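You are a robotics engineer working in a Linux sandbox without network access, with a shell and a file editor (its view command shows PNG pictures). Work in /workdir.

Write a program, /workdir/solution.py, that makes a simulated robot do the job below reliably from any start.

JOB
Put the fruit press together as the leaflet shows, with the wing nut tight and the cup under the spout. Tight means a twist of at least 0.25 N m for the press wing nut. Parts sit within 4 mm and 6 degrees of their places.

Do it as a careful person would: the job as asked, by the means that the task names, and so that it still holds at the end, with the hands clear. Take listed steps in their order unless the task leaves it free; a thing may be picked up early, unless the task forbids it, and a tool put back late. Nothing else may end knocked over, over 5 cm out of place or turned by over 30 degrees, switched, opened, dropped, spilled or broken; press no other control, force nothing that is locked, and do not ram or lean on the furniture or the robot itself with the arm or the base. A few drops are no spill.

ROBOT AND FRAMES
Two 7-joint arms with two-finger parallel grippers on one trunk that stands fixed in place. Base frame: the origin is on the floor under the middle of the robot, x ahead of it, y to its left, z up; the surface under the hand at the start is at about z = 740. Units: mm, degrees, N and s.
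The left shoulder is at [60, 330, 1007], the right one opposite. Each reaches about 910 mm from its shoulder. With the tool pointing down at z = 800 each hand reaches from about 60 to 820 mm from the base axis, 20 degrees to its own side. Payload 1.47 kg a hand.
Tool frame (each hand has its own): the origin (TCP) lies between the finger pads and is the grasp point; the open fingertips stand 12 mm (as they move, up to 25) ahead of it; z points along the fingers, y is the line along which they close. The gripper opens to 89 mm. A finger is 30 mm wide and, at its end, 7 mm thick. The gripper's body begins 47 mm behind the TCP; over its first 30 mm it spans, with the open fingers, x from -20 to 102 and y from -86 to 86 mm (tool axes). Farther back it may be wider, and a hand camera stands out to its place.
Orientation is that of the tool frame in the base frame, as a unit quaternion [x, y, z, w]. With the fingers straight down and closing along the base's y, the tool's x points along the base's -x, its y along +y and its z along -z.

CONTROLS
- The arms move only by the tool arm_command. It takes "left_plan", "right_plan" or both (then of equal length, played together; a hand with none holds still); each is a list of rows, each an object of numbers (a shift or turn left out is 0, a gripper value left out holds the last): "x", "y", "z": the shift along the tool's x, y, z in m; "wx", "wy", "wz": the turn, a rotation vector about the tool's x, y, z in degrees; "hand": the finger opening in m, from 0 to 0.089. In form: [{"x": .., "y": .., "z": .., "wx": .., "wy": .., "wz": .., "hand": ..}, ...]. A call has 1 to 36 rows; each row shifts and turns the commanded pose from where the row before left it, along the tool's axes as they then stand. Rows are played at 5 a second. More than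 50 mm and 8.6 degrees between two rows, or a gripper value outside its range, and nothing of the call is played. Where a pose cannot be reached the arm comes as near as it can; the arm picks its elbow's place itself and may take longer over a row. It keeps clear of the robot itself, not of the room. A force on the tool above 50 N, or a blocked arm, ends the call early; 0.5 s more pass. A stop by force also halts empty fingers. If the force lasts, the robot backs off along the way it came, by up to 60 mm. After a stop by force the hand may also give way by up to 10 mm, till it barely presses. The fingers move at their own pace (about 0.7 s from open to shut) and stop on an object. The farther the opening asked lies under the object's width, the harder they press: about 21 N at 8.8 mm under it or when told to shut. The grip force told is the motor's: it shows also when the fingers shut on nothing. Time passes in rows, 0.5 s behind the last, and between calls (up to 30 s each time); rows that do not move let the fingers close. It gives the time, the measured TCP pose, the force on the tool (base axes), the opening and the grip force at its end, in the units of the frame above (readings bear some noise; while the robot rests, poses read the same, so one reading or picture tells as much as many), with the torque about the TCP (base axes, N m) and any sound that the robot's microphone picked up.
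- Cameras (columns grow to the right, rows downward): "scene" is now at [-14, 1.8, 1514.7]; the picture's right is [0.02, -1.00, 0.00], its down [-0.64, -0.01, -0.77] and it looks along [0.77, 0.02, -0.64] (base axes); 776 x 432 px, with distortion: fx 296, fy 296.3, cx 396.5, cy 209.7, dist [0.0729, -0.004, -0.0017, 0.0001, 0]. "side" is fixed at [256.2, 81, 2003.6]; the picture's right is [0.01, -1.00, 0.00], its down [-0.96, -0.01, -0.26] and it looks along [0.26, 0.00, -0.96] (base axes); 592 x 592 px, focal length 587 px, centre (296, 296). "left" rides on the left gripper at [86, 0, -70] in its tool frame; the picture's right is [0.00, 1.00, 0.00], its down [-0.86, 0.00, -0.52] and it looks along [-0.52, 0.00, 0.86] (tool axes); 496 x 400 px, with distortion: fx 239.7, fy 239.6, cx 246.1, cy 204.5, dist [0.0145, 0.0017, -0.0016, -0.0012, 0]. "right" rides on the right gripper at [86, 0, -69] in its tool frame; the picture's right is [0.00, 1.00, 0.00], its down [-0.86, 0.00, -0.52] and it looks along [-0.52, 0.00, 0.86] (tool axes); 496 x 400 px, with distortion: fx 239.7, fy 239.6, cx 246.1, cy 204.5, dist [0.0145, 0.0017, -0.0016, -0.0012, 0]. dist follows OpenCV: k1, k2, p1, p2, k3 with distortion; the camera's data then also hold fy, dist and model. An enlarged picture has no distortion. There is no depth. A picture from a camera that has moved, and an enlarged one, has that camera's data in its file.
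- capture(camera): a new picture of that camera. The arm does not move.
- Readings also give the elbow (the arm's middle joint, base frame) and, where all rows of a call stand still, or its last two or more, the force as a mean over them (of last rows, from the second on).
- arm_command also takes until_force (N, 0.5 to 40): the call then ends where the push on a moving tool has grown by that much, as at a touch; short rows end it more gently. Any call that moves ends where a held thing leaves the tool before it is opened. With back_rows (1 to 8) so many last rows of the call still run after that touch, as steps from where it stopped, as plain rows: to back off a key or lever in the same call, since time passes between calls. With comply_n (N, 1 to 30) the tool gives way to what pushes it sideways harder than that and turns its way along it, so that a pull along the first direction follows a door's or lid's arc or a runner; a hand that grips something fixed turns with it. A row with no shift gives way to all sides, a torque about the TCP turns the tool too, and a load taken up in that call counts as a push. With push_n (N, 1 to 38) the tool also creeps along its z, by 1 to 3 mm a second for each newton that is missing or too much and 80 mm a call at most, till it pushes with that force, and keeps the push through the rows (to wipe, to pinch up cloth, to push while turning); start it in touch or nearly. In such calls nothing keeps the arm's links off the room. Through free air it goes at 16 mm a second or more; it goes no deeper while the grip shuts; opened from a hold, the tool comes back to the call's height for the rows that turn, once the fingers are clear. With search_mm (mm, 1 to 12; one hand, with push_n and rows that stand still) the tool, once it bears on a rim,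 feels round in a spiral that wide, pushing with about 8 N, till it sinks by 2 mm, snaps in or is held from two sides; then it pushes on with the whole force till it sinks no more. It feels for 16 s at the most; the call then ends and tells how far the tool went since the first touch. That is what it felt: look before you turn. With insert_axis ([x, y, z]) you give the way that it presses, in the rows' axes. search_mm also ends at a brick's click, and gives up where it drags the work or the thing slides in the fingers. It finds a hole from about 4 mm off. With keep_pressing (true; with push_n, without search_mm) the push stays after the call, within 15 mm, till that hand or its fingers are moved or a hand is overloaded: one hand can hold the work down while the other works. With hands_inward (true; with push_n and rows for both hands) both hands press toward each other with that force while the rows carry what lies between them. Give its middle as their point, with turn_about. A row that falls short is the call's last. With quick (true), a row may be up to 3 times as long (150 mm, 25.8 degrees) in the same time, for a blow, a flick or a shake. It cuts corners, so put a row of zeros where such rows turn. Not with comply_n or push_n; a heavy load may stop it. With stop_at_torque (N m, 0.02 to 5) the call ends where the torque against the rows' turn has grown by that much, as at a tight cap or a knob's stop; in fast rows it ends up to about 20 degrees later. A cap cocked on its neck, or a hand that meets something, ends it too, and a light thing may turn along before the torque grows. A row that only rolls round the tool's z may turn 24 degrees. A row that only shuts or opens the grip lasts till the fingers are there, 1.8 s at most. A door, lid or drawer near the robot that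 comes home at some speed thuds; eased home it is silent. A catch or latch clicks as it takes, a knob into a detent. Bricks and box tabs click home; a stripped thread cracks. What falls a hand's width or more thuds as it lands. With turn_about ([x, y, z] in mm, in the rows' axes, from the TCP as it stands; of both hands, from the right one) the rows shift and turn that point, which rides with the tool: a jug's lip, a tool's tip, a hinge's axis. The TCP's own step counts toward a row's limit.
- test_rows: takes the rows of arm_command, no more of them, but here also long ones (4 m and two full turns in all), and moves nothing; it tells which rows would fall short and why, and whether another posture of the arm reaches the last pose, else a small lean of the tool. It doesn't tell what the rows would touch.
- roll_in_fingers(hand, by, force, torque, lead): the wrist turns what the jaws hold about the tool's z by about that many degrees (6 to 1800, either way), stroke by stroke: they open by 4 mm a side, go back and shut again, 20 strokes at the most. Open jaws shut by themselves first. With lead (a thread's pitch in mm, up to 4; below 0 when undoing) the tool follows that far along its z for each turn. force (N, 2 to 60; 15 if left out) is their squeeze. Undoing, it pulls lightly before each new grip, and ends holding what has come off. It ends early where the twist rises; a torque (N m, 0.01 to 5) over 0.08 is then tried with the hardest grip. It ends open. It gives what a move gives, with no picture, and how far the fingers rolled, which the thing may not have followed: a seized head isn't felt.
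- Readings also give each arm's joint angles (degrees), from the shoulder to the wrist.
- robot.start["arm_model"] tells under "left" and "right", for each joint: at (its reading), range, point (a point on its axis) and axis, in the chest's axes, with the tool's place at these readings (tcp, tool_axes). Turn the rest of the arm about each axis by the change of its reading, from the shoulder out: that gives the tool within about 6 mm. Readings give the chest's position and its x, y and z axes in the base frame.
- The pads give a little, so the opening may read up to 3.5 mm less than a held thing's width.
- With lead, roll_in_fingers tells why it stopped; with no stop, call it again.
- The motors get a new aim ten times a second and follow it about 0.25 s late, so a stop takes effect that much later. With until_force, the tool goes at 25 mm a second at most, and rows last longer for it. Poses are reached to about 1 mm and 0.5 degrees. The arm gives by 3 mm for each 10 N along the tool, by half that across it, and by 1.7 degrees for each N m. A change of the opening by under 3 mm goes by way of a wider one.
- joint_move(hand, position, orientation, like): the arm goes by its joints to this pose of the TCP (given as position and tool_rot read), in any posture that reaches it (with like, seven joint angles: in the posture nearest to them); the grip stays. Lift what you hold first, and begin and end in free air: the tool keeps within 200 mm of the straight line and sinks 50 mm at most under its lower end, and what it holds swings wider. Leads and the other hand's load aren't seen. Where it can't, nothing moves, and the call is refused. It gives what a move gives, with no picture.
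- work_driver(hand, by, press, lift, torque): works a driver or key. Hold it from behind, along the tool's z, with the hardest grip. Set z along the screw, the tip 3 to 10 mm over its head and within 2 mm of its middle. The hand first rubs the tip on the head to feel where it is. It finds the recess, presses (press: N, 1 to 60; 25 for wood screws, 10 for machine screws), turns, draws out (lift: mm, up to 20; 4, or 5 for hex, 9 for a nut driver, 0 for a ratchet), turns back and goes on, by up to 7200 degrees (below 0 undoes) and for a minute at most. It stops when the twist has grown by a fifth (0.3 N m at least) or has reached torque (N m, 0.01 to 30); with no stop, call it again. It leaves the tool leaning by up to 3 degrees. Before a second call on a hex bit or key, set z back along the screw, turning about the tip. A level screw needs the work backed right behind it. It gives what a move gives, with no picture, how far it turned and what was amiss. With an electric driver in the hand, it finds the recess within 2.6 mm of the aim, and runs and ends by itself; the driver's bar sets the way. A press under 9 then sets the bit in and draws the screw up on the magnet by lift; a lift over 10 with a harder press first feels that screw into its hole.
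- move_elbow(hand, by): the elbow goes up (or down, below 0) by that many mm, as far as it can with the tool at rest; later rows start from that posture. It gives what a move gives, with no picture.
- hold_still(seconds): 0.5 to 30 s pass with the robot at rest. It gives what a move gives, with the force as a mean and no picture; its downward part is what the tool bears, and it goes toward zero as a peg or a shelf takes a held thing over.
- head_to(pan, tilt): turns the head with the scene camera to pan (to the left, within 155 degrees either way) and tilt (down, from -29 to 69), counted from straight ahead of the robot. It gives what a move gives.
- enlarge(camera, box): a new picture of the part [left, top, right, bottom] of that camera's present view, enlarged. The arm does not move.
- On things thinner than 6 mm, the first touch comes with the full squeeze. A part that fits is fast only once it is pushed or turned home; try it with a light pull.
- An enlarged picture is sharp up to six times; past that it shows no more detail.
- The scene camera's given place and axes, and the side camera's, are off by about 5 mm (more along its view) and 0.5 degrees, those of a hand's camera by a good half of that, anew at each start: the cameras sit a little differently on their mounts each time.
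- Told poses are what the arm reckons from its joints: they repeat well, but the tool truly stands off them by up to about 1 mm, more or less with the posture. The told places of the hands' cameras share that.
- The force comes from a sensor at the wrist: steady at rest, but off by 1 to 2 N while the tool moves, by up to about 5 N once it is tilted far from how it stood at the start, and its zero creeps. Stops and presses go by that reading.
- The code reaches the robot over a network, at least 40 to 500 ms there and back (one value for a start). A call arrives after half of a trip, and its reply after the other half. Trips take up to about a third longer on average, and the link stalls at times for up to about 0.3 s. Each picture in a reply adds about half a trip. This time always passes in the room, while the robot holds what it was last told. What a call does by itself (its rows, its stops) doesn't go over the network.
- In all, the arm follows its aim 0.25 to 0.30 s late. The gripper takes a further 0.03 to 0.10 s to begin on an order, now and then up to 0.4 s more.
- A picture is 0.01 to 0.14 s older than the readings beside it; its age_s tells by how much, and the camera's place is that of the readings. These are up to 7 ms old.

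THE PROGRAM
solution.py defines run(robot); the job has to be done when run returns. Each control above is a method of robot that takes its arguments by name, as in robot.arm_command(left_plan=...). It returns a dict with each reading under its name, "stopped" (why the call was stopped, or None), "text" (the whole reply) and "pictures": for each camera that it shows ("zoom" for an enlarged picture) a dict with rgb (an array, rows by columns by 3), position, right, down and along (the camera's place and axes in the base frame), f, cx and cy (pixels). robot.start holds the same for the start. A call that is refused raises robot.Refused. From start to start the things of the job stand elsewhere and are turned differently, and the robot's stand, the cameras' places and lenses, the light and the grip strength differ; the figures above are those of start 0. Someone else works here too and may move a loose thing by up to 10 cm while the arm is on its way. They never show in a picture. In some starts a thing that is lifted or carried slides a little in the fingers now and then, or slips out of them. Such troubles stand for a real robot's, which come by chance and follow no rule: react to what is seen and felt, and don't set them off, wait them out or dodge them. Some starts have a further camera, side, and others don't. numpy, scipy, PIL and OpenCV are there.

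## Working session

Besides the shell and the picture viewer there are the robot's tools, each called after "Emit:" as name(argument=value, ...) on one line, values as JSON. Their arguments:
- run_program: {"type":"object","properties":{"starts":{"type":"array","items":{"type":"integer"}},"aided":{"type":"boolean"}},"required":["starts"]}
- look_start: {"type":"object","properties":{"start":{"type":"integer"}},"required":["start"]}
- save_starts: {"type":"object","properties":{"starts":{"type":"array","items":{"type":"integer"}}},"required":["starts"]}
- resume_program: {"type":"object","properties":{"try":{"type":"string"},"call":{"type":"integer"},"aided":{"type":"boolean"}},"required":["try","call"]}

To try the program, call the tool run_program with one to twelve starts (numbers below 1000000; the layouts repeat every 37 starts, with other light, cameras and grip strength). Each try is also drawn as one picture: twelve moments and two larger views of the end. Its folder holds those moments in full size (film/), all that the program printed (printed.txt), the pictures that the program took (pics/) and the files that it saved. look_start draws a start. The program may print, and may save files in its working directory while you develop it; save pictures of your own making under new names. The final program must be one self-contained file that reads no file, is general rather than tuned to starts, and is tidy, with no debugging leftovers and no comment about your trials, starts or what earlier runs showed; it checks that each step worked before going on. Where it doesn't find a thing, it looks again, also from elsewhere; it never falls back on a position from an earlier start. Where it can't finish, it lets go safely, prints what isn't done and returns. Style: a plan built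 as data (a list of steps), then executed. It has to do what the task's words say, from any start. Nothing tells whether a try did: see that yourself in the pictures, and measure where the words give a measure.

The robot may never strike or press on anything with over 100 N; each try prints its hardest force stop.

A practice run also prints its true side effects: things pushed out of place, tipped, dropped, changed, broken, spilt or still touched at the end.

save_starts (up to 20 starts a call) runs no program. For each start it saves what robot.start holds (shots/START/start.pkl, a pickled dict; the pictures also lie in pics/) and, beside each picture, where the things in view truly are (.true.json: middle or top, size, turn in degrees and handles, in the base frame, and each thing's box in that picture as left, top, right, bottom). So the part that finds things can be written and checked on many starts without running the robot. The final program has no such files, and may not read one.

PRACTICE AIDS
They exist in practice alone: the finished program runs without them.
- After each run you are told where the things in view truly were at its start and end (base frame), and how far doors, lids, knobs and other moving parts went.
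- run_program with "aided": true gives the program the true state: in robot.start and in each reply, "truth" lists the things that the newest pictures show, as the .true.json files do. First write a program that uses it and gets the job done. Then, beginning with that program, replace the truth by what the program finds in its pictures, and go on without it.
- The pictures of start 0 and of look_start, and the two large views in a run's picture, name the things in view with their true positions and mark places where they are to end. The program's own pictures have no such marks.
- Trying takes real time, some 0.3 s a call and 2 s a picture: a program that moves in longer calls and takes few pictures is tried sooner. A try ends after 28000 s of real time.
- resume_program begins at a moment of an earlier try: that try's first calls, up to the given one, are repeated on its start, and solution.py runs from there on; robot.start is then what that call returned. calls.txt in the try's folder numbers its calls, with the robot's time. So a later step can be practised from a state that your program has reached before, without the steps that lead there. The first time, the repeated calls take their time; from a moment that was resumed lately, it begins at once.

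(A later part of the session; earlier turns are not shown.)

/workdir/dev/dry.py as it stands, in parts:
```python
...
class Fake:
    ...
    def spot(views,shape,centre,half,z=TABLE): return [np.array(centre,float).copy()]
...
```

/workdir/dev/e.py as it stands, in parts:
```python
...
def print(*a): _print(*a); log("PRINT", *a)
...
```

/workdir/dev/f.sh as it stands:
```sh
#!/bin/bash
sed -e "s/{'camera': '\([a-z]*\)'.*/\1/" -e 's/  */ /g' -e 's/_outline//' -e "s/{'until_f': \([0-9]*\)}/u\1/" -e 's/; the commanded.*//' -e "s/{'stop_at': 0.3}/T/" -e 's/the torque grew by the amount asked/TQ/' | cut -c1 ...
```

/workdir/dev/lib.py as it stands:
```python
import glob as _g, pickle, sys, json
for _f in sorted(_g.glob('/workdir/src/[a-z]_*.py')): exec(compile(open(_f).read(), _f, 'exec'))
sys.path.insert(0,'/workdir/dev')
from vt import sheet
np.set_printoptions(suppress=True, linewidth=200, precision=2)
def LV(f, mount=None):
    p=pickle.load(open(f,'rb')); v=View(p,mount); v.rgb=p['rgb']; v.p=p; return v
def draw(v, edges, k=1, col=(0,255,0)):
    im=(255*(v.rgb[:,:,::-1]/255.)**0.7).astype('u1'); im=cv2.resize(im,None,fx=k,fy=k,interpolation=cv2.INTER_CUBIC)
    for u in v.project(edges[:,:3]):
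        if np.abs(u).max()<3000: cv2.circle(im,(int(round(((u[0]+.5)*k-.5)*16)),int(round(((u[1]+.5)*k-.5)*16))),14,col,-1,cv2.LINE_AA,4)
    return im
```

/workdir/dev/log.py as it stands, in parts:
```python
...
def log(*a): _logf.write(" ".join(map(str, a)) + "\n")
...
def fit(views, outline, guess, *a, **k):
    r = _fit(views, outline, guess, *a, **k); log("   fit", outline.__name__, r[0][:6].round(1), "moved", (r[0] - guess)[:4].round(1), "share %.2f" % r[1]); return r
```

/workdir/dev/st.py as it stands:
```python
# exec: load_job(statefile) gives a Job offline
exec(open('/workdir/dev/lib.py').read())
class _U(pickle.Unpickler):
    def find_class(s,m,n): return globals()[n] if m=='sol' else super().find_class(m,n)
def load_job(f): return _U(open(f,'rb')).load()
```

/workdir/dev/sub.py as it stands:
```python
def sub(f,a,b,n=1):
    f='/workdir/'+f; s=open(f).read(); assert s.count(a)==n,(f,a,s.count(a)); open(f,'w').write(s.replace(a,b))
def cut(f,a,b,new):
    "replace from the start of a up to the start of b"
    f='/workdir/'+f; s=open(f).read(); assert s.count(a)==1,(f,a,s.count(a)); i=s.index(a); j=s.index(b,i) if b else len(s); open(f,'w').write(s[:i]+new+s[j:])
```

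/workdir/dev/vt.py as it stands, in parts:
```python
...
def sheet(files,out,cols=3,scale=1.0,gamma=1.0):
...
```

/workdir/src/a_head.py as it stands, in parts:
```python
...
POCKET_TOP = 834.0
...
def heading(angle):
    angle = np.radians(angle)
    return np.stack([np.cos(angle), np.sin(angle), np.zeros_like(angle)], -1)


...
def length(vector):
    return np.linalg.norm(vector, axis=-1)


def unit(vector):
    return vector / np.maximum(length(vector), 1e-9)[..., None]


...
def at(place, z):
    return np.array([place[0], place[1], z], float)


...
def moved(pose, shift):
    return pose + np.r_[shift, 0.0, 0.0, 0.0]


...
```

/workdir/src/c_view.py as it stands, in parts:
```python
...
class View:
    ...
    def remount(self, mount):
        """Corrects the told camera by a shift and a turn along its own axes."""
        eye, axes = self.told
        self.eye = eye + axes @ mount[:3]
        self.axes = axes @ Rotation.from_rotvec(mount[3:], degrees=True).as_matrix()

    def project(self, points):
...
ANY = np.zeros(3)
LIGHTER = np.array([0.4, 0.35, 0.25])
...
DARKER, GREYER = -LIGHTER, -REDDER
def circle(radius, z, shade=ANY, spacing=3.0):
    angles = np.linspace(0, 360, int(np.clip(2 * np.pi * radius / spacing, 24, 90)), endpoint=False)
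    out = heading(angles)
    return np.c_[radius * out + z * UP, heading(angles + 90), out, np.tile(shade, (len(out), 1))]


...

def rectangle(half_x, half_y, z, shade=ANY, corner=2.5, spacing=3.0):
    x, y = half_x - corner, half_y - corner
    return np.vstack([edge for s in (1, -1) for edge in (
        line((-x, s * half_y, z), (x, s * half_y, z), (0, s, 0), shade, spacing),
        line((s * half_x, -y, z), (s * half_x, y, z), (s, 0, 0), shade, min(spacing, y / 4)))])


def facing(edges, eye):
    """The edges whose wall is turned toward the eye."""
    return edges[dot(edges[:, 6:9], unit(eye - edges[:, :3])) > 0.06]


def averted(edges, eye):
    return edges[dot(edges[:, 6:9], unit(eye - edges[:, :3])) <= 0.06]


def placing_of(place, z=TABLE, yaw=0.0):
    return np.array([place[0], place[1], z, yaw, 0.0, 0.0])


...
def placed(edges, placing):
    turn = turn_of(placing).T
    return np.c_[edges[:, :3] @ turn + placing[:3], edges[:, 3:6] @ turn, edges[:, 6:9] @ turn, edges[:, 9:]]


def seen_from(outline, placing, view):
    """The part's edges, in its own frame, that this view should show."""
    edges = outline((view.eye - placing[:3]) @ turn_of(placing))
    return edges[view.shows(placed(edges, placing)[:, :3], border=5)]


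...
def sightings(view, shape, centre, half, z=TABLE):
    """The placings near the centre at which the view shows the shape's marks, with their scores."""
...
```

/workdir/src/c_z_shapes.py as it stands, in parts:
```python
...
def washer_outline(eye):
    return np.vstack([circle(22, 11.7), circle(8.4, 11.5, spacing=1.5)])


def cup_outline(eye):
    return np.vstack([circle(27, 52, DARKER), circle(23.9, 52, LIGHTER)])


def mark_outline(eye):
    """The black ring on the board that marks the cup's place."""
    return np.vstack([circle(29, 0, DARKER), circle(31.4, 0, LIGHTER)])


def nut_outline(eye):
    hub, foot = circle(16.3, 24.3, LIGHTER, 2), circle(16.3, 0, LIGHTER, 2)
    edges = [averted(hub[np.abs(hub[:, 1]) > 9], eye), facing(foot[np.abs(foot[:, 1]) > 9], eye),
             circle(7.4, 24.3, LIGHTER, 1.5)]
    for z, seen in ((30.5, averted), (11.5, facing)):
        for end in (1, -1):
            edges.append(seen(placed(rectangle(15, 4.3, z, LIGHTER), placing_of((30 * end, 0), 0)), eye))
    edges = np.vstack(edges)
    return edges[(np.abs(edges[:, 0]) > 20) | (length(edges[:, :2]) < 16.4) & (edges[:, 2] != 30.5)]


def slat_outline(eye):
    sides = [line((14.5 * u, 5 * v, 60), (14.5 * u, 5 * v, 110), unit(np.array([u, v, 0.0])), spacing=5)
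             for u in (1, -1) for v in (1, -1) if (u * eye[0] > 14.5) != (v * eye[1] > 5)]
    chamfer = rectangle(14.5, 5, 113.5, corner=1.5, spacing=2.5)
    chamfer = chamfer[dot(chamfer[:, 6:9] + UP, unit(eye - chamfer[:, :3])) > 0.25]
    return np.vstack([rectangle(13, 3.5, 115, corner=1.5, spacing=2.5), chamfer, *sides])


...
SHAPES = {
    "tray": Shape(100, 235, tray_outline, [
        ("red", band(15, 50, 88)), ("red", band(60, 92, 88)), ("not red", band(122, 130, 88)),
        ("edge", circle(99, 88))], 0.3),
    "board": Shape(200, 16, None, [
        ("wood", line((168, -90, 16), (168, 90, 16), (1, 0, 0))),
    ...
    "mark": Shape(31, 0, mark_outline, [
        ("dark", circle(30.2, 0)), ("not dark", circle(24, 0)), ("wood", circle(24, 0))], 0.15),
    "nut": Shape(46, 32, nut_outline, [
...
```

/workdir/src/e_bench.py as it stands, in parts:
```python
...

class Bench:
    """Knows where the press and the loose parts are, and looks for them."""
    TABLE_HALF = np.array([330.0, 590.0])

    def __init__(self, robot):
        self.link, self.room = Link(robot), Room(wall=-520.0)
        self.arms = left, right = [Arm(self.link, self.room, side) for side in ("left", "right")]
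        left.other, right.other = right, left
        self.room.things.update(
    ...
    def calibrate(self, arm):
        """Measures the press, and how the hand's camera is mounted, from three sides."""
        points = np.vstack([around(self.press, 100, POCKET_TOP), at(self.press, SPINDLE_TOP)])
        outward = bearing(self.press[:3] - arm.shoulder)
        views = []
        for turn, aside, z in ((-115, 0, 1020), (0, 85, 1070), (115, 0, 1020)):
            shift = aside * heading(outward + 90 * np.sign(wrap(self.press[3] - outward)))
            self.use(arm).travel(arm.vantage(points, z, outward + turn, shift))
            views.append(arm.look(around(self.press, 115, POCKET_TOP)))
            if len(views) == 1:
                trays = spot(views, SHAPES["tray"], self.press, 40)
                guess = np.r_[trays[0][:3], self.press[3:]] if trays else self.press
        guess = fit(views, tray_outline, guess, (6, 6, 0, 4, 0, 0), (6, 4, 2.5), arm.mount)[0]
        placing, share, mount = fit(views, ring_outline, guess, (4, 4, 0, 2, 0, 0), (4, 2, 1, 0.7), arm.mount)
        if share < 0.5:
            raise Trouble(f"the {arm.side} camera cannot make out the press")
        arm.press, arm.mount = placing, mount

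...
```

View /workdir/tmp/s.png

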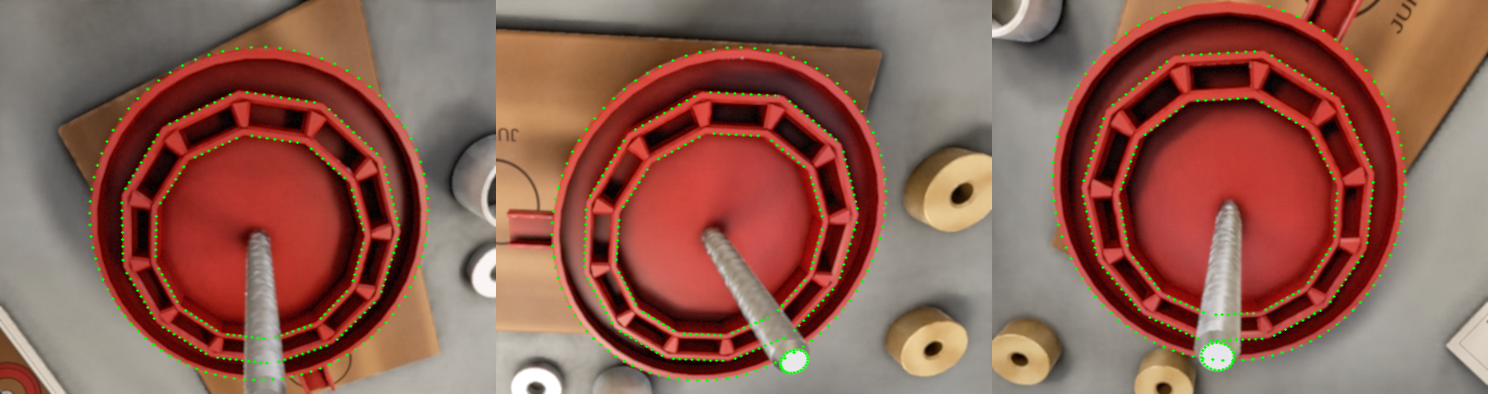

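```bash
cd /workdir && cat > tmp/e1.py <<'E'
exec(open('/workdir/dev/sub.py').read())
cut('src/e_bench.py','''            if len(views) == 1:''','''        if share < 0.5:''','''        seen = [tray for view in views for tray in spot([view], SHAPES["tray"], self.press, 40)[:1]]
        fits = []
        for place in [np.mean(seen, axis=0), *seen] if seen else [self.press]:
            guess = placing_of(place, yaw=self.press[3])
            guess, _, mount = fit(views, tray_outline, guess, (6, 6, 0, 4, 0, 0), (9, 6, 4, 2.5), np.zeros(6))
            fits.append(fit(views, ring_outline, guess, (4, 4, 0, 2, 0, 0), (3, 2, 1, 0.7), mount))
        placing, share, mount = max(fits, key=lambda found: found[1])
''')
E
python3 tmp/e1.py; cat > tmp/caltest.py <<'E'
exec(open('/workdir/dev/st.py').read())
import re,os,time
def triples():
    for d in sorted(_g.glob('runs/0[12]*')):
        if not os.path.exists(d+'/log.txt'): continue
        L=open(d+'/log.txt').read().split('\n'); pics=[]
        for l in L:
            m=re.match(r'\s*#(\d+) enlarge.*(left|right)',l)
            if m: pics.append(int(m.group(1)))
            m=re.match(r'\s*fit ring_outline \[(.*?)\].*share (.*)',l)
            if m and float(m.group(2))>0.6 and len(pics)>=3 and all(os.path.exists(d+'/p%03d.pkl'%n) for n in pics[-3:]): yield d,pics[-3:],np.array(m.group(1).split(),float),float(m.group(2))
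rng=np.random.default_rng(int(sys.argv[1]))
T=list(triples())
for d,pics,p0,s0 in T[int(sys.argv[1])::2]:
    out=[]
    for k in range(3):
        V=[LV(d+'/p%03d.pkl'%n) for n in pics]
        err=rng.normal(size=6)*[3,3,3,.3,.3,.3]*(k>0)
        for v in V: v.remount(err); v.told=v.eye,v.axes
        press=p0+[rng.normal()*5,rng.normal()*5,0,rng.normal()*2,0,0]; views=V; t=time.time()
        seen = [tray for view in views for tray in spot([view], SHAPES["tray"], press, 40)[:1]]
        fits = []
        for place in [np.mean(seen, axis=0), *seen] if seen else [press]:
            guess = placing_of(place, yaw=press[3])
            guess, _, mount = fit(views, tray_outline, guess, (6, 6, 0, 4, 0, 0), (9, 6, 4, 2.5), np.zeros(6))
            fits.append(fit(views, ring_outline, guess, (4, 4, 0, 2, 0, 0), (3, 2, 1, 0.7), mount))
        placing, share, mount = max(fits, key=lambda found: found[1])
        out.append('%s %s'%((placing-p0)[[0,1,3]].round(1),' '.join('%.2f'%f[1] for f in fits)))
    print(d[5:],s0,' | '.join(out),'%.1fs'%(time.time()-t),flush=True)
E
export OMP_NUM_THREADS=1; (python3 tmp/caltest.py 0 > tmp/d1.txt 2>&1 & python3 tmp/caltest.py 1 > tmp/d2.txt 2>&1; wait); cat tmp/d1.txt tmp/d2.txt | sed 's/  */ /g'
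```

```text
020_start0 0.95 [0. 0. 0.] 0.96 0.96 0.96 0.96 | [0. 0. 0.] 0.96 0.96 0.96 0.96 | [0. 0. 0.] 0.96 0.96 0.96 0.96 0.8s
020_start9 0.91 [ 0. 0. -0.] 0.91 0.91 0.91 0.91 | [ 0. 0. -0.] 0.91 0.91 0.91 0.91 | [ 0. 0. -0.] 0.91 0.91 0.91 0.91 1.0s
021_start0 0.96 [ 0. -0. -0.] 0.96 0.96 0.96 0.96 | [ 0. -0. -0.] 0.96 0.96 0.96 0.96 | [ 0. -0. -0.] 0.96 0.96 0.96 0.96 0.7s
021_start12 0.95 [-0. -0. 0.1] 0.95 0.95 0.95 0.95 | [-0. -0. 0.1] 0.95 0.50 0.95 0.47 | [-0. -0. 0.1] 0.95 0.47 0.45 0.47 1.4s
021_start5 0.96 [ 0. 0. -0.] 0.96 0.96 0.96 0.96 | [ 0. 0. -0.] 0.96 0.96 0.96 0.96 | [ 0. 0. -0.] 0.96 0.50 0.48 0.50 1.4s
021_start9 0.92 [-0. 0. 0.] 0.92 0.92 0.92 0.92 | [-0. 0. 0.] 0.92 0.92 0.92 0.92 | [-0. 0. 0.] 0.92 0.92 0.92 0.92 0.9s
022_start41 0.74 [-0. 0. -0.] 0.74 0.74 0.74 0.74 | [-0. 0. -0.] 0.74 0.38 0.74 0.74 | [-0. 0. -0.] 0.74 0.35 0.74 0.74 1.1s
022_start44 0.94 [-0. 0. -0.] 0.94 0.94 0.94 0.94 | [-0. 0. -0.] 0.94 0.94 0.94 0.94 | [-0. 0. -0.] 0.94 0.94 0.94 0.94 0.8s
022_start47 0.7 [ 0. 0. -0.1] 0.70 0.70 0.70 0.70 | [ 0. 0. -0.1] 0.70 0.70 0.70 0.70 | [ 0. 0. -0.1] 0.70 0.38 0.36 0.30 1.6s
022_start55 0.94 [ 0. -0. -0.] 0.94 0.94 0.94 0.94 | [ 0. -0. -0.] 0.94 0.94 0.94 0.94 | [ 0. -0. -0.] 0.94 0.94 0.94 0.94 0.7s
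020_start0 0.96 [-0. -0. -0.] 0.95 0.95 0.95 0.95 | [-0. -0. -0.] 0.95 0.95 0.95 0.95 | [-0. -0. -0.] 0.95 0.95 0.95 0.95 0.9s
020_start9 0.94 [ 0. -0. 0.] 0.93 0.93 0.93 0.93 | [ 0. -0. 0.] 0.93 0.42 0.72 0.44 | [ 0. -0. 0.1] 0.94 0.94 0.93 0.94 1.0s
021_start0 0.92 [ 0. -0. 0.] 0.95 0.95 0.95 0.95 | [ 0. -0. 0.] 0.95 0.95 0.95 0.95 | [ 0. -0. 0.] 0.95 0.95 0.95 0.95 0.9s
021_start12 0.95 [-0. -0. -0.] 0.95 0.95 0.95 0.95 | [-0. -0. -0.] 0.95 0.95 0.95 0.95 | [-0. -0. -0.] 0.95 0.95 0.95 0.95 0.9s
021_start5 0.92 [-0. 0. -0.] 0.92 0.92 0.92 0.92 | [-0. 0. -0.] 0.92 0.48 0.46 0.92 | [-0. 0. -0.] 0.92 0.92 0.92 0.92 1.1s
021_start9 0.92 [-0. -0. -0.] 0.92 0.92 0.92 0.92 | [-0. -0. -0.] 0.92 0.92 0.92 0.92 | [-0. -0. -0.] 0.92 0.92 0.92 0.92 1.0s
022_start41 0.92 [-0. 0. 0.] 0.92 0.92 0.92 0.92 | [-0. 0. 0.] 0.92 0.92 0.92 0.42 | [-0. 0. 0.] 0.92 0.92 0.92 0.92 1.0s
022_start44 0.94 [ 0. 0. -0.] 0.94 0.94 0.94 0.94 | [ 6.8 -3.6 -2.4] 0.48 0.46 0.29 | [ 0. 0. -0.] 0.94 0.45 0.48 0.71 1.3s
022_start47 0.94 [-0. 0. 0.] 0.94 0.94 0.94 0.94 | [-0. 0. 0.] 0.94 0.46 0.29 0.94 | [-0. 0. 0.] 0.94 0.94 0.94 0.94 1.1s
022_start55 0.92 [ 0. -0. 0.] 0.92 0.92 0.92 0.92 | [ 0. -0. 0.] 0.92 0.92 0.92 0.92 | [ 0.3 -0. 0.3] 0.75 0.42 0.65 0.48 1.7s
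```

```bash
cd /workdir && cat > tmp/e1.py <<'E'
exec(open('/workdir/dev/sub.py').read())
cut('src/e_bench.py','''        seen = [tray for view in views''','''        if share < 0.5:''','''        placing, share, mount = fit_press(views, self.press)
''')
sub('src/e_bench.py','''class Bench:''','''def fit_press(views, rough):
    """The press's placing, the share of its edges found, and the mount of the views' camera."""
    for view in views:
        view.remount(np.zeros(6))
    rays = [(view, unit(at(tray, POCKET_TOP - 6) - view.eye))
            for view in views for tray in spot([view], SHAPES["tray"], rough, 40)[:1]]

    def misses(values):
        gaps = [np.cross(at(values, POCKET_TOP - 6) - view.eye - view.axes @ values[2:], ray) for view, ray in rays]
        return np.concatenate([*gaps, values[2:] / 4, (values[:2] - rough[:2]) / 20])

    values = least_squares(misses, np.r_[rough[:2], 0, 0, 0]).x
    fits = []
    for spans in ((4, 2.5), (6, 4, 2.5), (9, 6, 4, 2.5)):
        guess, mount = placing_of(values, yaw=rough[3]), np.r_[values[2:], 0, 0, 0]
        guess, _, mount = fit(views, tray_outline, guess, (6, 6, 0, 4, 0, 0), spans, mount)
        fits.append(fit(views, ring_outline, guess, (4, 4, 0, 2, 0, 0), (3, 2, 1, 0.7), mount))
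    return max(fits, key=lambda found: found[1])


class Bench:''')
s=open('/workdir/tmp/caltest.py').read()
i=s.index('        seen = '); j=s.index('        out.append')
s=s[:i]+'''        fits=[]; f0=fit
        def fit(*a):
            r=f0(*a)
            if a[1] is ring_outline: fits.append(r)
            return r
        placing, share, mount = fit_press(views,press); fit=f0
'''+s[j:]
open('/workdir/tmp/caltest.py','w').write(s.replace('range(3)','range(5)').replace("(placing-p0)[[0,1,3]].round(1)","round(length((placing-p0)[[0,1,3]]),1)"))
E
python3 tmp/e1.py; export OMP_NUM_THREADS=1; (python3 tmp/caltest.py 0 > tmp/d1.txt 2>&1 & python3 tmp/caltest.py 1 > tmp/d2.txt 2>&1; wait); cat tmp/d1.txt tmp/d2.txt | sed 's/  */ /g; s/0\./\./g'
```

```text
020_start0 .95 .0 .96 .96 .96 | .0 .96 .96 .96 | .0 .96 .96 .96 | .0 .96 .96 .96 | .0 .96 .96 .96 .5s
020_start9 .91 .0 .91 .91 .91 | .0 .91 .91 .91 | .0 .91 .91 .91 | .0 .91 .91 .91 | .0 .91 .91 .91 .7s
021_start0 .96 .0 .96 .96 .96 | .0 .96 .96 .96 | .0 .96 .96 .96 | .0 .96 .96 .96 | .0 .96 .96 .96 .5s
021_start12 .95 .1 .95 .95 .95 | .1 .95 .95 .95 | .1 .95 .95 .95 | .1 .95 .95 .95 | .1 .95 .95 .95 .5s
021_start5 .96 .1 .96 .96 .96 | .1 .96 .96 .96 | .1 .96 .96 .96 | .1 .96 .96 .96 | .1 .96 .96 .96 .6s
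021_start9 .92 .1 .92 .92 .92 | .1 .92 .92 .92 | .1 .92 .92 .92 | .1 .92 .92 .92 | .1 .92 .92 .92 .6s
022_start41 .74 .0 .74 .74 .74 | .0 .74 .74 .74 | .0 .74 .74 .74 | .0 .74 .74 .74 | .0 .74 .74 .74 .7s
022_start44 .94 .0 .94 .94 .94 | .0 .94 .94 .94 | .0 .94 .94 .94 | .0 .94 .94 .94 | .0 .94 .94 .94 .6s
022_start47 .7 .1 .70 .70 .70 | .1 .70 .70 .70 | .1 .70 .70 .70 | .1 .70 .70 .70 | .1 .70 .70 .70 .7s
022_start55 .94 .1 .94 .94 .94 | .1 .94 .94 .94 | .1 .94 .94 .94 | .1 .94 .94 .94 | .1 .94 .94 .94 .5s
020_start0 .96 .0 .95 .95 .95 | .0 .95 .95 .95 | .0 .95 .95 .95 | .1 .95 .95 .95 | .0 .95 .95 .95 .6s
020_start9 .94 .1 .94 .94 .94 | .1 .94 .94 .93 | .1 .94 .94 .93 | .1 .94 .94 .94 | .1 .94 .94 .94 .8s
021_start0 .92 .0 .95 .95 .95 | .0 .39 .95 .95 | .0 .95 .95 .95 | .0 .94 .95 .95 | .0 .95 .95 .95 .7s
021_start12 .95 .1 .95 .95 .95 | .1 .95 .95 .95 | .1 .95 .95 .95 | .1 .95 .95 .95 | .1 .95 .95 .95 .6s
021_start5 .92 .1 .92 .92 .92 | .1 .92 .92 .92 | .1 .92 .92 .92 | .1 .92 .92 .92 | .1 .92 .92 .92 .7s
021_start9 .92 .0 .92 .92 .92 | .0 .92 .92 .92 | .0 .92 .92 .92 | .0 .92 .92 .92 | .0 .92 .92 .92 .7s
022_start41 .92 .1 .92 .92 .92 | .1 .92 .92 .92 | .1 .92 .92 .92 | .1 .92 .92 .92 | .1 .92 .92 .92 .7s
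022_start44 .94 .0 .94 .94 .94 | .0 .94 .94 .94 | .0 .94 .94 .94 | .0 .94 .94 .94 | .0 .94 .94 .94 .6s
022_start47 .94 .1 .94 .94 .94 | .1 .94 .94 .94 | .1 .94 .94 .94 | .1 .94 .94 .94 | .1 .94 .94 .94 .7s
022_start55 .92 .1 .92 .92 .92 | .1 .92 .92 .92 | .1 .92 .92 .92 | .1 .92 .92 .92 | .1 .92 .92 .92 .7s
```

```bash
cd /workdir && cat > tmp/c41.py <<'E'
exec(open('/workdir/dev/st.py').read())
exec(open('tmp/caltest.py').read().split('rng=')[0].split('\n',1)[1])
for d,pics,p0,s0 in triples():
    if s0>0.8 and 'start44' not in d: continue
    V=[LV(d+'/p%03d.pkl'%n) for n in pics]
    p,s,m=fit_press(V,p0); print(d,pics,p,s,m)
    for v in V:
        v.remount(m); q,s,_=fit([v],ring_outline,p,(2,2,2,1,0,0),(2,1,.7)); print('   ',(q-p)[:4],round(s,2),v.p['readings'][v.p['cam']+'_joint angles'], v.p.get('age_s'), round(v.p['f']))
E
python3 tmp/c41.py; grep -n "nut" -A22 runs/022_start55/log.txt | sed -n '1,60p' | dev/f.sh 140 | grep -v "^[0-9]*- #[0-9]* t"
```

```text
runs/022_start41 [29, 31, 33] [ 395.09 -328.47  740.     86.47    0.      0.  ] 0.7371794871794872 [ 4.56 -0.81  4.95 -0.26  0.11 -0.46]
    [-0.14 -0.08  0.32  0.03] 0.7 [-27.5, -29.1, 21.3, 133.5, 10.8, 74.3, 104.6] 0.039 440
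    [-0.02  0.02 -0.14  0.03] 0.72 [-0.6, -25.4, 10.6, 124.1, 4.3, 80.8, 9.8] 0.027 505
    [ 0.06 -0.01  0.06 -0.  ] 0.74 [17.5, -27.8, -15.8, 133.4, -7.3, 73.8, -108.0] 0.038 444
runs/022_start44 [10, 12, 14] [ 664.86 -119.38  740.    180.18    0.      0.  ] 0.9433656957928802 [ 1.6  -0.71  0.68 -0.11 -0.22 -0.06]
    [ 0.02  0.07  0.02 -0.03] 0.94 [19.6, 33.9, 0.3, 61.3, -0.2, 84.7, 115.0] 0.025 440
    [ 0.05 -0.08 -0.06  0.  ] 0.94 [16.0, 30.0, 18.6, 60.6, -9.1, 90.5, 12.2] 0.038 484
    [-0.07  0.   -0.1   0.01] 0.96 [0.6, 37.4, 33.2, 60.8, -19.5, 86.9, -105.4] 0.018 440
runs/022_start44 [19, 21, 23] [ 665.31 -120.5   740.    180.17    0.      0.  ] 0.944 [ 0.62  1.82 -5.31 -0.09 -0.22 -0.31]
    [ 0.02  0.03 -0.01  0.  ] 0.92 [36.1, 41.8, 1.1, 48.5, -0.9, 89.7, -94.8] 0.038 454
    [ 0.01 -0.07  0.18 -0.  ] 0.96 [58.2, 38.7, -21.4, 55.8, 2.4, 64.9, 26.9] 0.039 568
    [-0.05  0.04  0.07 -0.03] 0.96 [49.0, 44.1, -27.0, 47.7, 18.4, 91.4, 87.6] 0.046 459
runs/022_start47 [9, 11, 13] [541.31 210.14 740.   249.35   0.     0.  ] 0.7003205128205128 [ 0.39  0.34  1.54  0.04 -0.08  0.28]
    [ 0.04  0.    0.03 -0.06] 0.75 [3.2, 4.2, 9.8, 103.4, -0.5, 72.3, -114.5] 0.026 444
    [-0.03 -0.03 -0.26  0.02] 0.7 [12.3, 5.8, 10.8, 93.4, -1.3, 81.0, 10.5] 0.015 505
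    [-0.07  0.19  0.25  0.02] 0.64 [10.3, 4.2, 2.5, 103.2, -0.1, 72.6, 115.1] 0.031 444
412:== start the wing nut
414- #293 joint_move {'hand': 'right', 'position': [187.0, -602.0, 1200.0]}
415- #294 joint_move {'hand': 'left', 'position': [429.0, 107.0, 1130.0]}
417- #296 enlarge left
418- #297 capture left
420- #299 enlarge left
421- #300 capture left
423- #302 enlarge left
424- #303 capture left
425:PRINT start the wing nut: the nut is not where it was
427- #305 enlarge left
428- #306 capture left
430- #308 enlarge left
431- #309 capture left
433- #311 enlarge left
434: fit nut [428.7 107.8 740. 105.6 0. 0. ] moved [-0.1 0.7 0. -4.4] share 0.65
437- #314 capture left
438: fit nut [428.7 107.9 740. 105.6 0. 0. ] moved [0.1 0.1 0. 0. ] share 0.49
443- #319 enlarge left
444: INHAND nut spacer block [ -0.2 -0.3 -102.1] tilt 0
450-real 103
451-STATE 324
452:== tighten the wing nut
```

```bash
cd /workdir && cat > dev/pics.py <<'E'
# exec after st.py: fits(kind) yields (run, view with mount, logged placing, share, control)
import re,os
def fits(kind,pat='runs/0[12]*'):
    for d in sorted(_g.glob(pat)):
        if not os.path.exists(d+'/log.txt'): continue
        st=sorted(_g.glob(d+'/state_*.pkl'),key=os.path.getmtime)
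        if not st: continue
        try: job=load_job(st[0])
        except Exception as e: continue
        mounts={a.side:a.mount for a in job.bench.arms}; last=None
        for l in open(d+'/log.txt'):
            m=re.match(r'\s*#(\d+) (enlarge|capture).*(left|right)',l)
            if m: last=m
            m=re.match(r'\s*fit %s_outline \[(.*?)\].*share (.*)'%kind,l)
            if m and last and os.path.exists(d+'/p%03d.pkl'%int(last.group(1))):
                v=LV(d+'/p%03d.pkl'%int(last.group(1)),mounts[last.group(3)]); v.name=d[5:]+':'+last.group(1); v.mount=mounts[last.group(3)]
                yield v,np.array(m.group(1).split(),float),float(m.group(2)),last.group(2)
def crop(v,edges,k=3,pad=12,size=330):
    u=v.project(edges[:,:3]); c=(u.max(0)+u.min(0))/2; h=np.ptp(u,axis=0).max()/2+pad; k=size/(2*h)
    M=np.array([[k,0,size/2-k*c[0]],[0,k,size/2-k*c[1]]]); im=cv2.warpAffine((255*(v.rgb[:,:,::-1]/255.)**0.6).astype('u1'),M,(size,size),flags=cv2.INTER_CUBIC)
    for q in u@M[:,:2].T+M[:,2]: cv2.circle(im,(int(q[0]*16),int(q[1]*16)),14,(0,255,0),-1,cv2.LINE_AA,4)
    return im
E
cat > tmp/n.py <<'E'
exec(open('/workdir/dev/st.py').read()); exec(open('/workdir/dev/pics.py').read())
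ims=[]
for v,p,s,c in fits('nut','runs/02*'):
    print(v.name,c,p,s)
    if c=='enlarge': ims.append(crop(v,placed(seen_from(nut_outline,p,v),p),size=380))
sheet(ims[:8],'tmp/s.png',4)
E
python3 tmp/n.py
```

```text
021_start0:307 enlarge [442.6 396.5 740.  122.4   0.    0. ] 0.64
021_start0:309 capture [442.  396.9 740.  122.4   0.    0. ] 0.63
021_start12:258 enlarge [307.3 635.9 740.  165.7   0.    0. ] 0.64
021_start12:260 capture [307.8 636.4 740.  165.7   0.    0. ] 0.71
021_start5:265 enlarge [410.2 610.6 740.   31.    0.    0. ] 0.63
021_start5:267 capture [410.  610.6 740.   31.    0.    0. ] 0.64
021_start9:345 enlarge [414.7 128.6 740.   79.3   0.    0. ] 0.79
021_start9:348 capture [414.8 129.1 740.   79.3   0.    0. ] 0.67
022_start41:293 enlarge [337.1 105.8 740.  115.8   0.    0. ] 0.83
022_start41:295 capture [336.9 105.4 740.  115.8   0.    0. ] 0.79
022_start44:277 enlarge [670.2 317.3 740.  159.3   0.    0. ] 0.66
022_start44:279 capture [670.5 317.3 740.  159.3   0.    0. ] 0.68
022_start44:292 enlarge [452.3  96.5 740.    0.5   0.    0. ] 0.66
022_start44:294 capture [452.   96.6 740.    0.5   0.    0. ] 0.74
022_start47:284 enlarge [445.3 486.4 740.   94.1   0.    0. ] 0.72
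022_start47:286 capture [445.6 487.  740.   94.1   0.    0. ] 0.58
022_start55:311 enlarge [428.7 107.8 740.  105.6   0.    0. ] 0.65
022_start55:314 capture [428.7 107.9 740.  105.6   0.    0. ] 0.49
```

View /workdir/tmp/s.png

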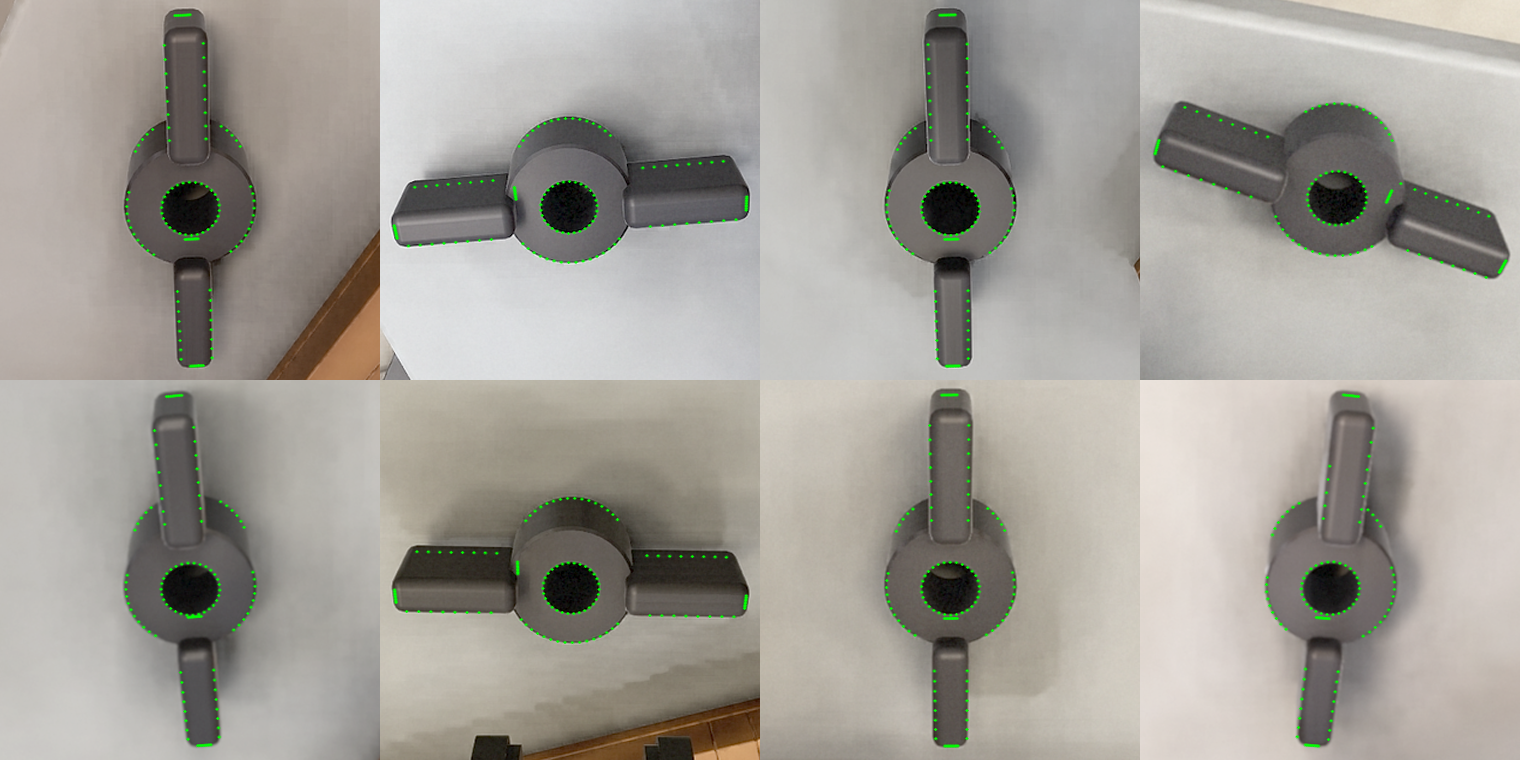

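```bash
cd /workdir && cat > tmp/e1.py <<'E'
exec(open('/workdir/dev/sub.py').read())
sub('src/c_view.py','''def rectangle(half_x, half_y, z, shade=ANY, corner=2.5, spacing=3.0):''','''def rectangle(half_x, half_y, z, shade=ANY, corner=2.5, spacing=3.0, end_spacing=None):''')
sub('src/c_view.py','''min(spacing, y / 4)''','''end_spacing or spacing''')
sub('src/c_z_shapes.py','''rectangle(14.5, 5, 113.5, corner=1.5, spacing=2.5)''','''rectangle(14.5, 5, 113.5, corner=1.5, spacing=2.5, end_spacing=0.9)''')
sub('src/c_z_shapes.py','''rectangle(13, 3.5, 115, corner=1.5, spacing=2.5)''','''rectangle(13, 3.5, 115, corner=1.5, spacing=2.5, end_spacing=0.5)''')
E
python3 tmp/e1.py; cat > tmp/n.py <<'E'
exec(open('/workdir/dev/st.py').read()); exec(open('/workdir/dev/pics.py').read())
def nut(P):
    R,t,zt,zb,r,h,hole=P
    def outline(eye):
        hub, foot = circle(r, h, LIGHTER, 2), circle(r, 0, LIGHTER, 2)
        edges = [averted(hub[np.abs(hub[:, 1]) > 9], eye), facing(foot[np.abs(foot[:, 1]) > 9], eye), circle(hole, h, LIGHTER, 1.5)]
        for z, seen in ((zt, averted), (zb, facing)):
            wings = rectangle(R, t, z, LIGHTER, end_spacing=1.5)
            edges.append(seen(wings[np.abs(wings[:, 0]) > 20], eye))
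        return np.vstack(edges)
    return outline
def mark(P): return lambda eye: np.vstack([circle(P[0], 0, DARKER), circle(P[1], 0, LIGHTER)])
def washer(P): return lambda eye: np.vstack([circle(P[0], P[1]), circle(P[2], P[3], spacing=1.5)])
def cup(P): return lambda eye: np.vstack([circle(P[0], P[1], DARKER), circle(P[2], P[1], LIGHTER)])
def tune(kind,make,P,step):
    D=[(v,p) for v,p,s,c in fits(kind,'runs/02*') if s>0.3][:22]
    def score(P): return np.array([fit([v],make(P),p,(3,3,0,6*(kind=='nut'),0,0))[1] for v,p in D])
    P=np.array(P,float); best=score(P); print(kind,P,best.mean().round(3),np.sort(best)[:5])
    for k in (2,1,1,.5):
        for i in range(len(P)):
            for sg in (1,-1):
                while True:
                    Q=P.copy(); Q[i]+=sg*k*step[i]; s=score(Q)
                    if s.mean()>best.mean()+0.002: P,best=Q,s
                    else: break
    print(kind,P,best.mean().round(3),np.sort(best)[:5],flush=True)
if sys.argv[1]=='0':
    tune('nut',nut,[45.5,4.5,30.5,8,16.3,24.3,7.4],[.3,.15,.5,.7,.15,.4,.15])
else:
    tune('mark',mark,[29,31.4],[.2,.2]); tune('washer',washer,[22,11.7,8.4,11.5],[.2,.4,.2,.4]); tune('cup',cup,[27,52,23.9],[.2,.5,.2])
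E
export OMP_NUM_THREADS=1; (timeout 550 python3 tmp/n.py 0 > tmp/d1.txt 2>&1 & timeout 550 python3 tmp/n.py 1 > tmp/d2.txt 2>&1; wait); cat tmp/d1.txt tmp/d2.txt
```

```text
nut [45.5  4.5 30.5  8.  16.3 24.3  7.4] 0.887 [0.56 0.76 0.78 0.82 0.83]
nut [45.5   4.5  30.5   8.7  16.45 24.3   7.1 ] 0.93 [0.67 0.79 0.81 0.83 0.89]
mark [29.  31.4] 0.504 [0.45 0.46 0.52 0.59]
mark [28.8 30.6] 1.0 [1. 1. 1. 1.]
washer [22.  11.7  8.4 11.5] 0.61 [0.49 0.52 0.54 0.57 0.58]
washer [22.9 11.3  9.  12.3] 0.894 [0.64 0.68 0.76 0.88 0.89]
cup [27.  52.  23.9] 0.777 [0.38 0.39 0.59 0.6  0.75]
cup [27.2 52.  23.5] 0.826 [0.5  0.52 0.69 0.77 0.8 ]
```

```bash
cd /workdir && cat > tmp/e1.py <<'E'
exec(open('/workdir/dev/sub.py').read())
f='src/c_z_shapes.py'
cut(f,'def nut_outline','def slat_outline','''def nut_outline(eye):
    hub, foot = circle(16.4, 24.3, LIGHTER, 2), circle(16.4, 0, LIGHTER, 2)
    edges = [averted(hub[np.abs(hub[:, 1]) > 9], eye), facing(foot[np.abs(foot[:, 1]) > 9], eye),
             circle(7.1, 24.3, LIGHTER, 1.5)]
    for z, seen in ((30.5, averted), (8.7, facing)):
        wings = rectangle(45.5, 4.5, z, LIGHTER, end_spacing=1.5)
        edges.append(seen(wings[np.abs(wings[:, 0]) > 20], eye))
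    return np.vstack(edges)


''')
sub(f,'circle(29, 0, DARKER), circle(31.4, 0, LIGHTER)','circle(28.8, 0, DARKER), circle(30.6, 0, LIGHTER)')
sub(f,'circle(22, 11.7), circle(8.4, 11.5, spacing=1.5)','circle(22.9, 11.3), circle(9, 12.3, spacing=1.5)')
sub(f,'circle(27, 52, DARKER), circle(23.9, 52, LIGHTER)','circle(27.2, 52, DARKER), circle(23.5, 52, LIGHTER)')
sub(f,'("dark", circle(30.2, 0))','("dark", circle(29.7, 0))')
E
python3 tmp/e1.py; cat > tmp/n2.py <<'E'
exec(open('/workdir/dev/st.py').read()); exec(open('/workdir/dev/pics.py').read())
ims=[]
for kind in ('washer','cup'):
    L=[]
    for v,p,s,c in fits(kind,'runs/02*'):
        q,s2,_=fit([v],SHAPES[kind].outline,p,(3,3,0,0,0,0)); L.append((s2,v.name,c,(q-p)[:2].round(1),crop(v,placed(seen_from(SHAPES[kind].outline,q,v),q),size=300)))
    L.sort(key=lambda l:l[0])
    for l in L[:5]: print(kind,*l[:4]); ims.append(l[4])
sheet(ims,'tmp/s.png',5)
E
python3 tmp/n2.py
```

```text
washer 0.6428571428571429 022_start41:283 capture [0.1 0.6]
washer 0.6785714285714286 022_start47:274 capture [ 0.1 -0.6]
washer 0.7619047619047619 021_start9:329 capture [ 0.5 -0.3]
washer 0.8809523809523809 021_start12:242 capture [ 0.5 -0.2]
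washer 0.8928571428571429 022_start47:272 enlarge [ 0.9 -0.2]
cup 0.5047619047619047 022_start41:377 capture [0.2 0.3]
cup 0.5238095238095238 022_start41:365 capture [0. 0.]
cup 0.6857142857142857 022_start47:368 capture [ 0.2 -0.2]
cup 0.7714285714285715 022_start47:356 capture [-0.1  0. ]
cup 0.8 022_start44:376 capture [-0. -0.]
```

View /workdir/tmp/s.png

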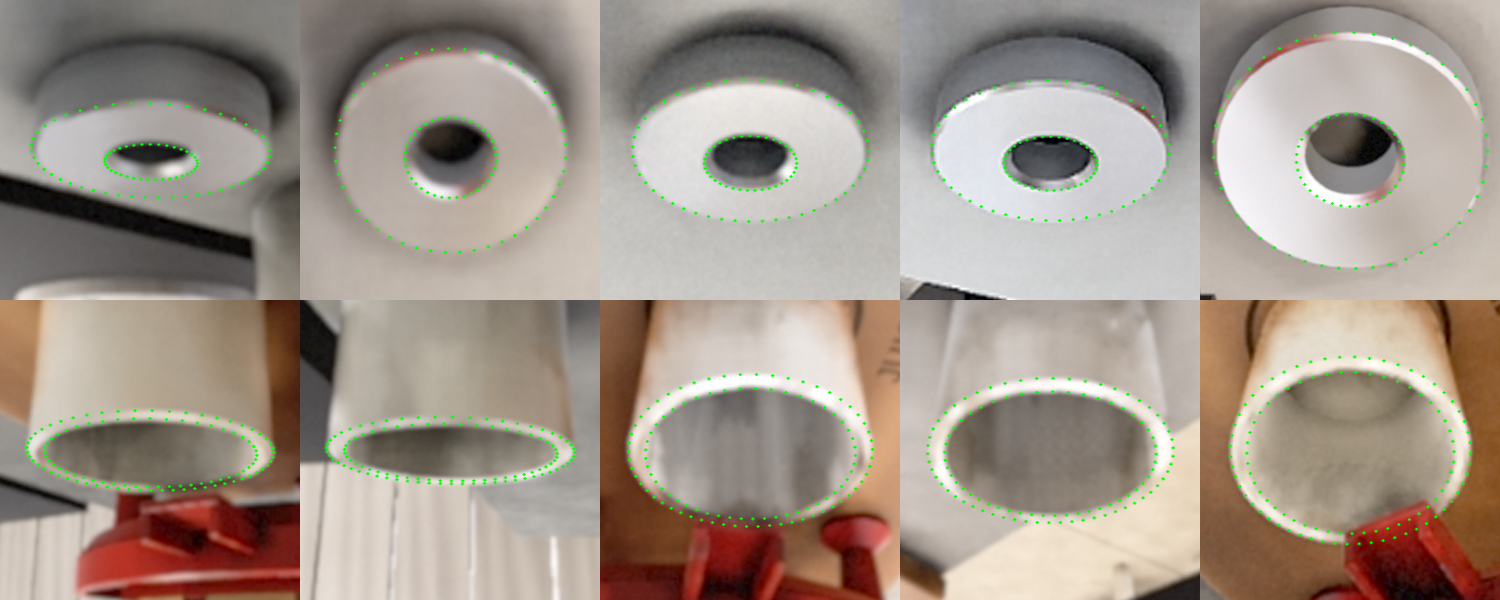

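```bash
cd /workdir && cat > tmp/n3.py <<'E'
exec(open('/workdir/dev/st.py').read()); exec(open('/workdir/dev/pics.py').read())
import dataclasses
rng=np.random.default_rng(0)
for kind in ('nut','washer','cup','plate','spacer','hoop','mark'):
    sh=dataclasses.replace(SHAPES[kind],least_score=0.01); L=[]; F=[]; S=[]; G=[]
    D=[(v,p) for v,p,s,c in fits(kind,'runs/02*') if c=='enlarge' and s>0.3]
    if kind=='nut':
        m=load_job('runs/022_start55/state_324.pkl').bench.arms[0].mount
        D+=[(LV('runs/022_start55/p%d.pkl'%n,m),np.array([428.7,107.8,740,105.6,0,0])) for n in (296,299,302,305,308)]
    fr=(3,3,0,6*(kind=='nut'),0,0)
    for v,p in D:
        sc,g=sightings(v,sh,p+[3,-4,0,0,0,0],16,p[2])[0]; L.append(sc); q,s,_=fit([v],sh.outline,g,fr); S.append(s if length((q-p)[:2])<2 else -s)
        for k in range(2):
            c=moved(p,rng.uniform(26,45)*heading(rng.uniform(0,360)))
            for sc,g in sightings(v,sh,c,16,p[2])[:1]:
                q,s,_=fit([v],sh.outline,g,fr)
                if length((q-p)[:2])>2: F.append(s); G.append(sc)
    print(kind,SHAPES[kind].least_score,'scores',np.sort(L)[:4],'shares',np.sort(S)[:4],'| false scores',np.sort(G)[-3:],'shares',np.sort(F)[-3:])
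E
python3 tmp/n3.py
```

```text
nut 0.45 scores [0.29 0.36 0.38 0.45] shares [0.66 0.66 0.91 0.91] | false scores [0.09 0.1  0.43] shares [0.3  0.31 0.35]
washer 0.36 scores [0.57 0.84 0.84 0.86] shares [0.89 0.93 0.93 0.95] | false scores [0.03 0.03 0.11] shares [0.26 0.34 0.35]
cup 0.55 scores [0.78 0.81 0.83 0.86] shares [0.94 1.   1.   1.  ] | false scores [0.06 0.07 0.12] shares [0.12 0.16 0.19]
plate 0.35 scores [0.65 0.65 0.67 0.69] shares [0.84 0.85 0.85 0.85] | false scores [0.27 0.27 0.3 ] shares [0.19 0.2  0.22]
spacer 0.42 scores [0.43 0.47 0.55 0.56] shares [0.72 0.73 0.74 0.74] | false scores [0.04 0.04 0.16] shares [0.   0.   0.21]
hoop 0.4 scores [0.69 0.74 0.75 0.81] shares [0.61 0.69 0.7  0.7 ] | false scores [0.35 0.37 0.46] shares [0.11 0.11 0.17]
mark 0.15 scores [0.53 0.67 0.92 0.98] shares [1. 1. 1. 1.] | false scores [0.12 0.14 0.17] shares [0.15 0.15 0.15]
```

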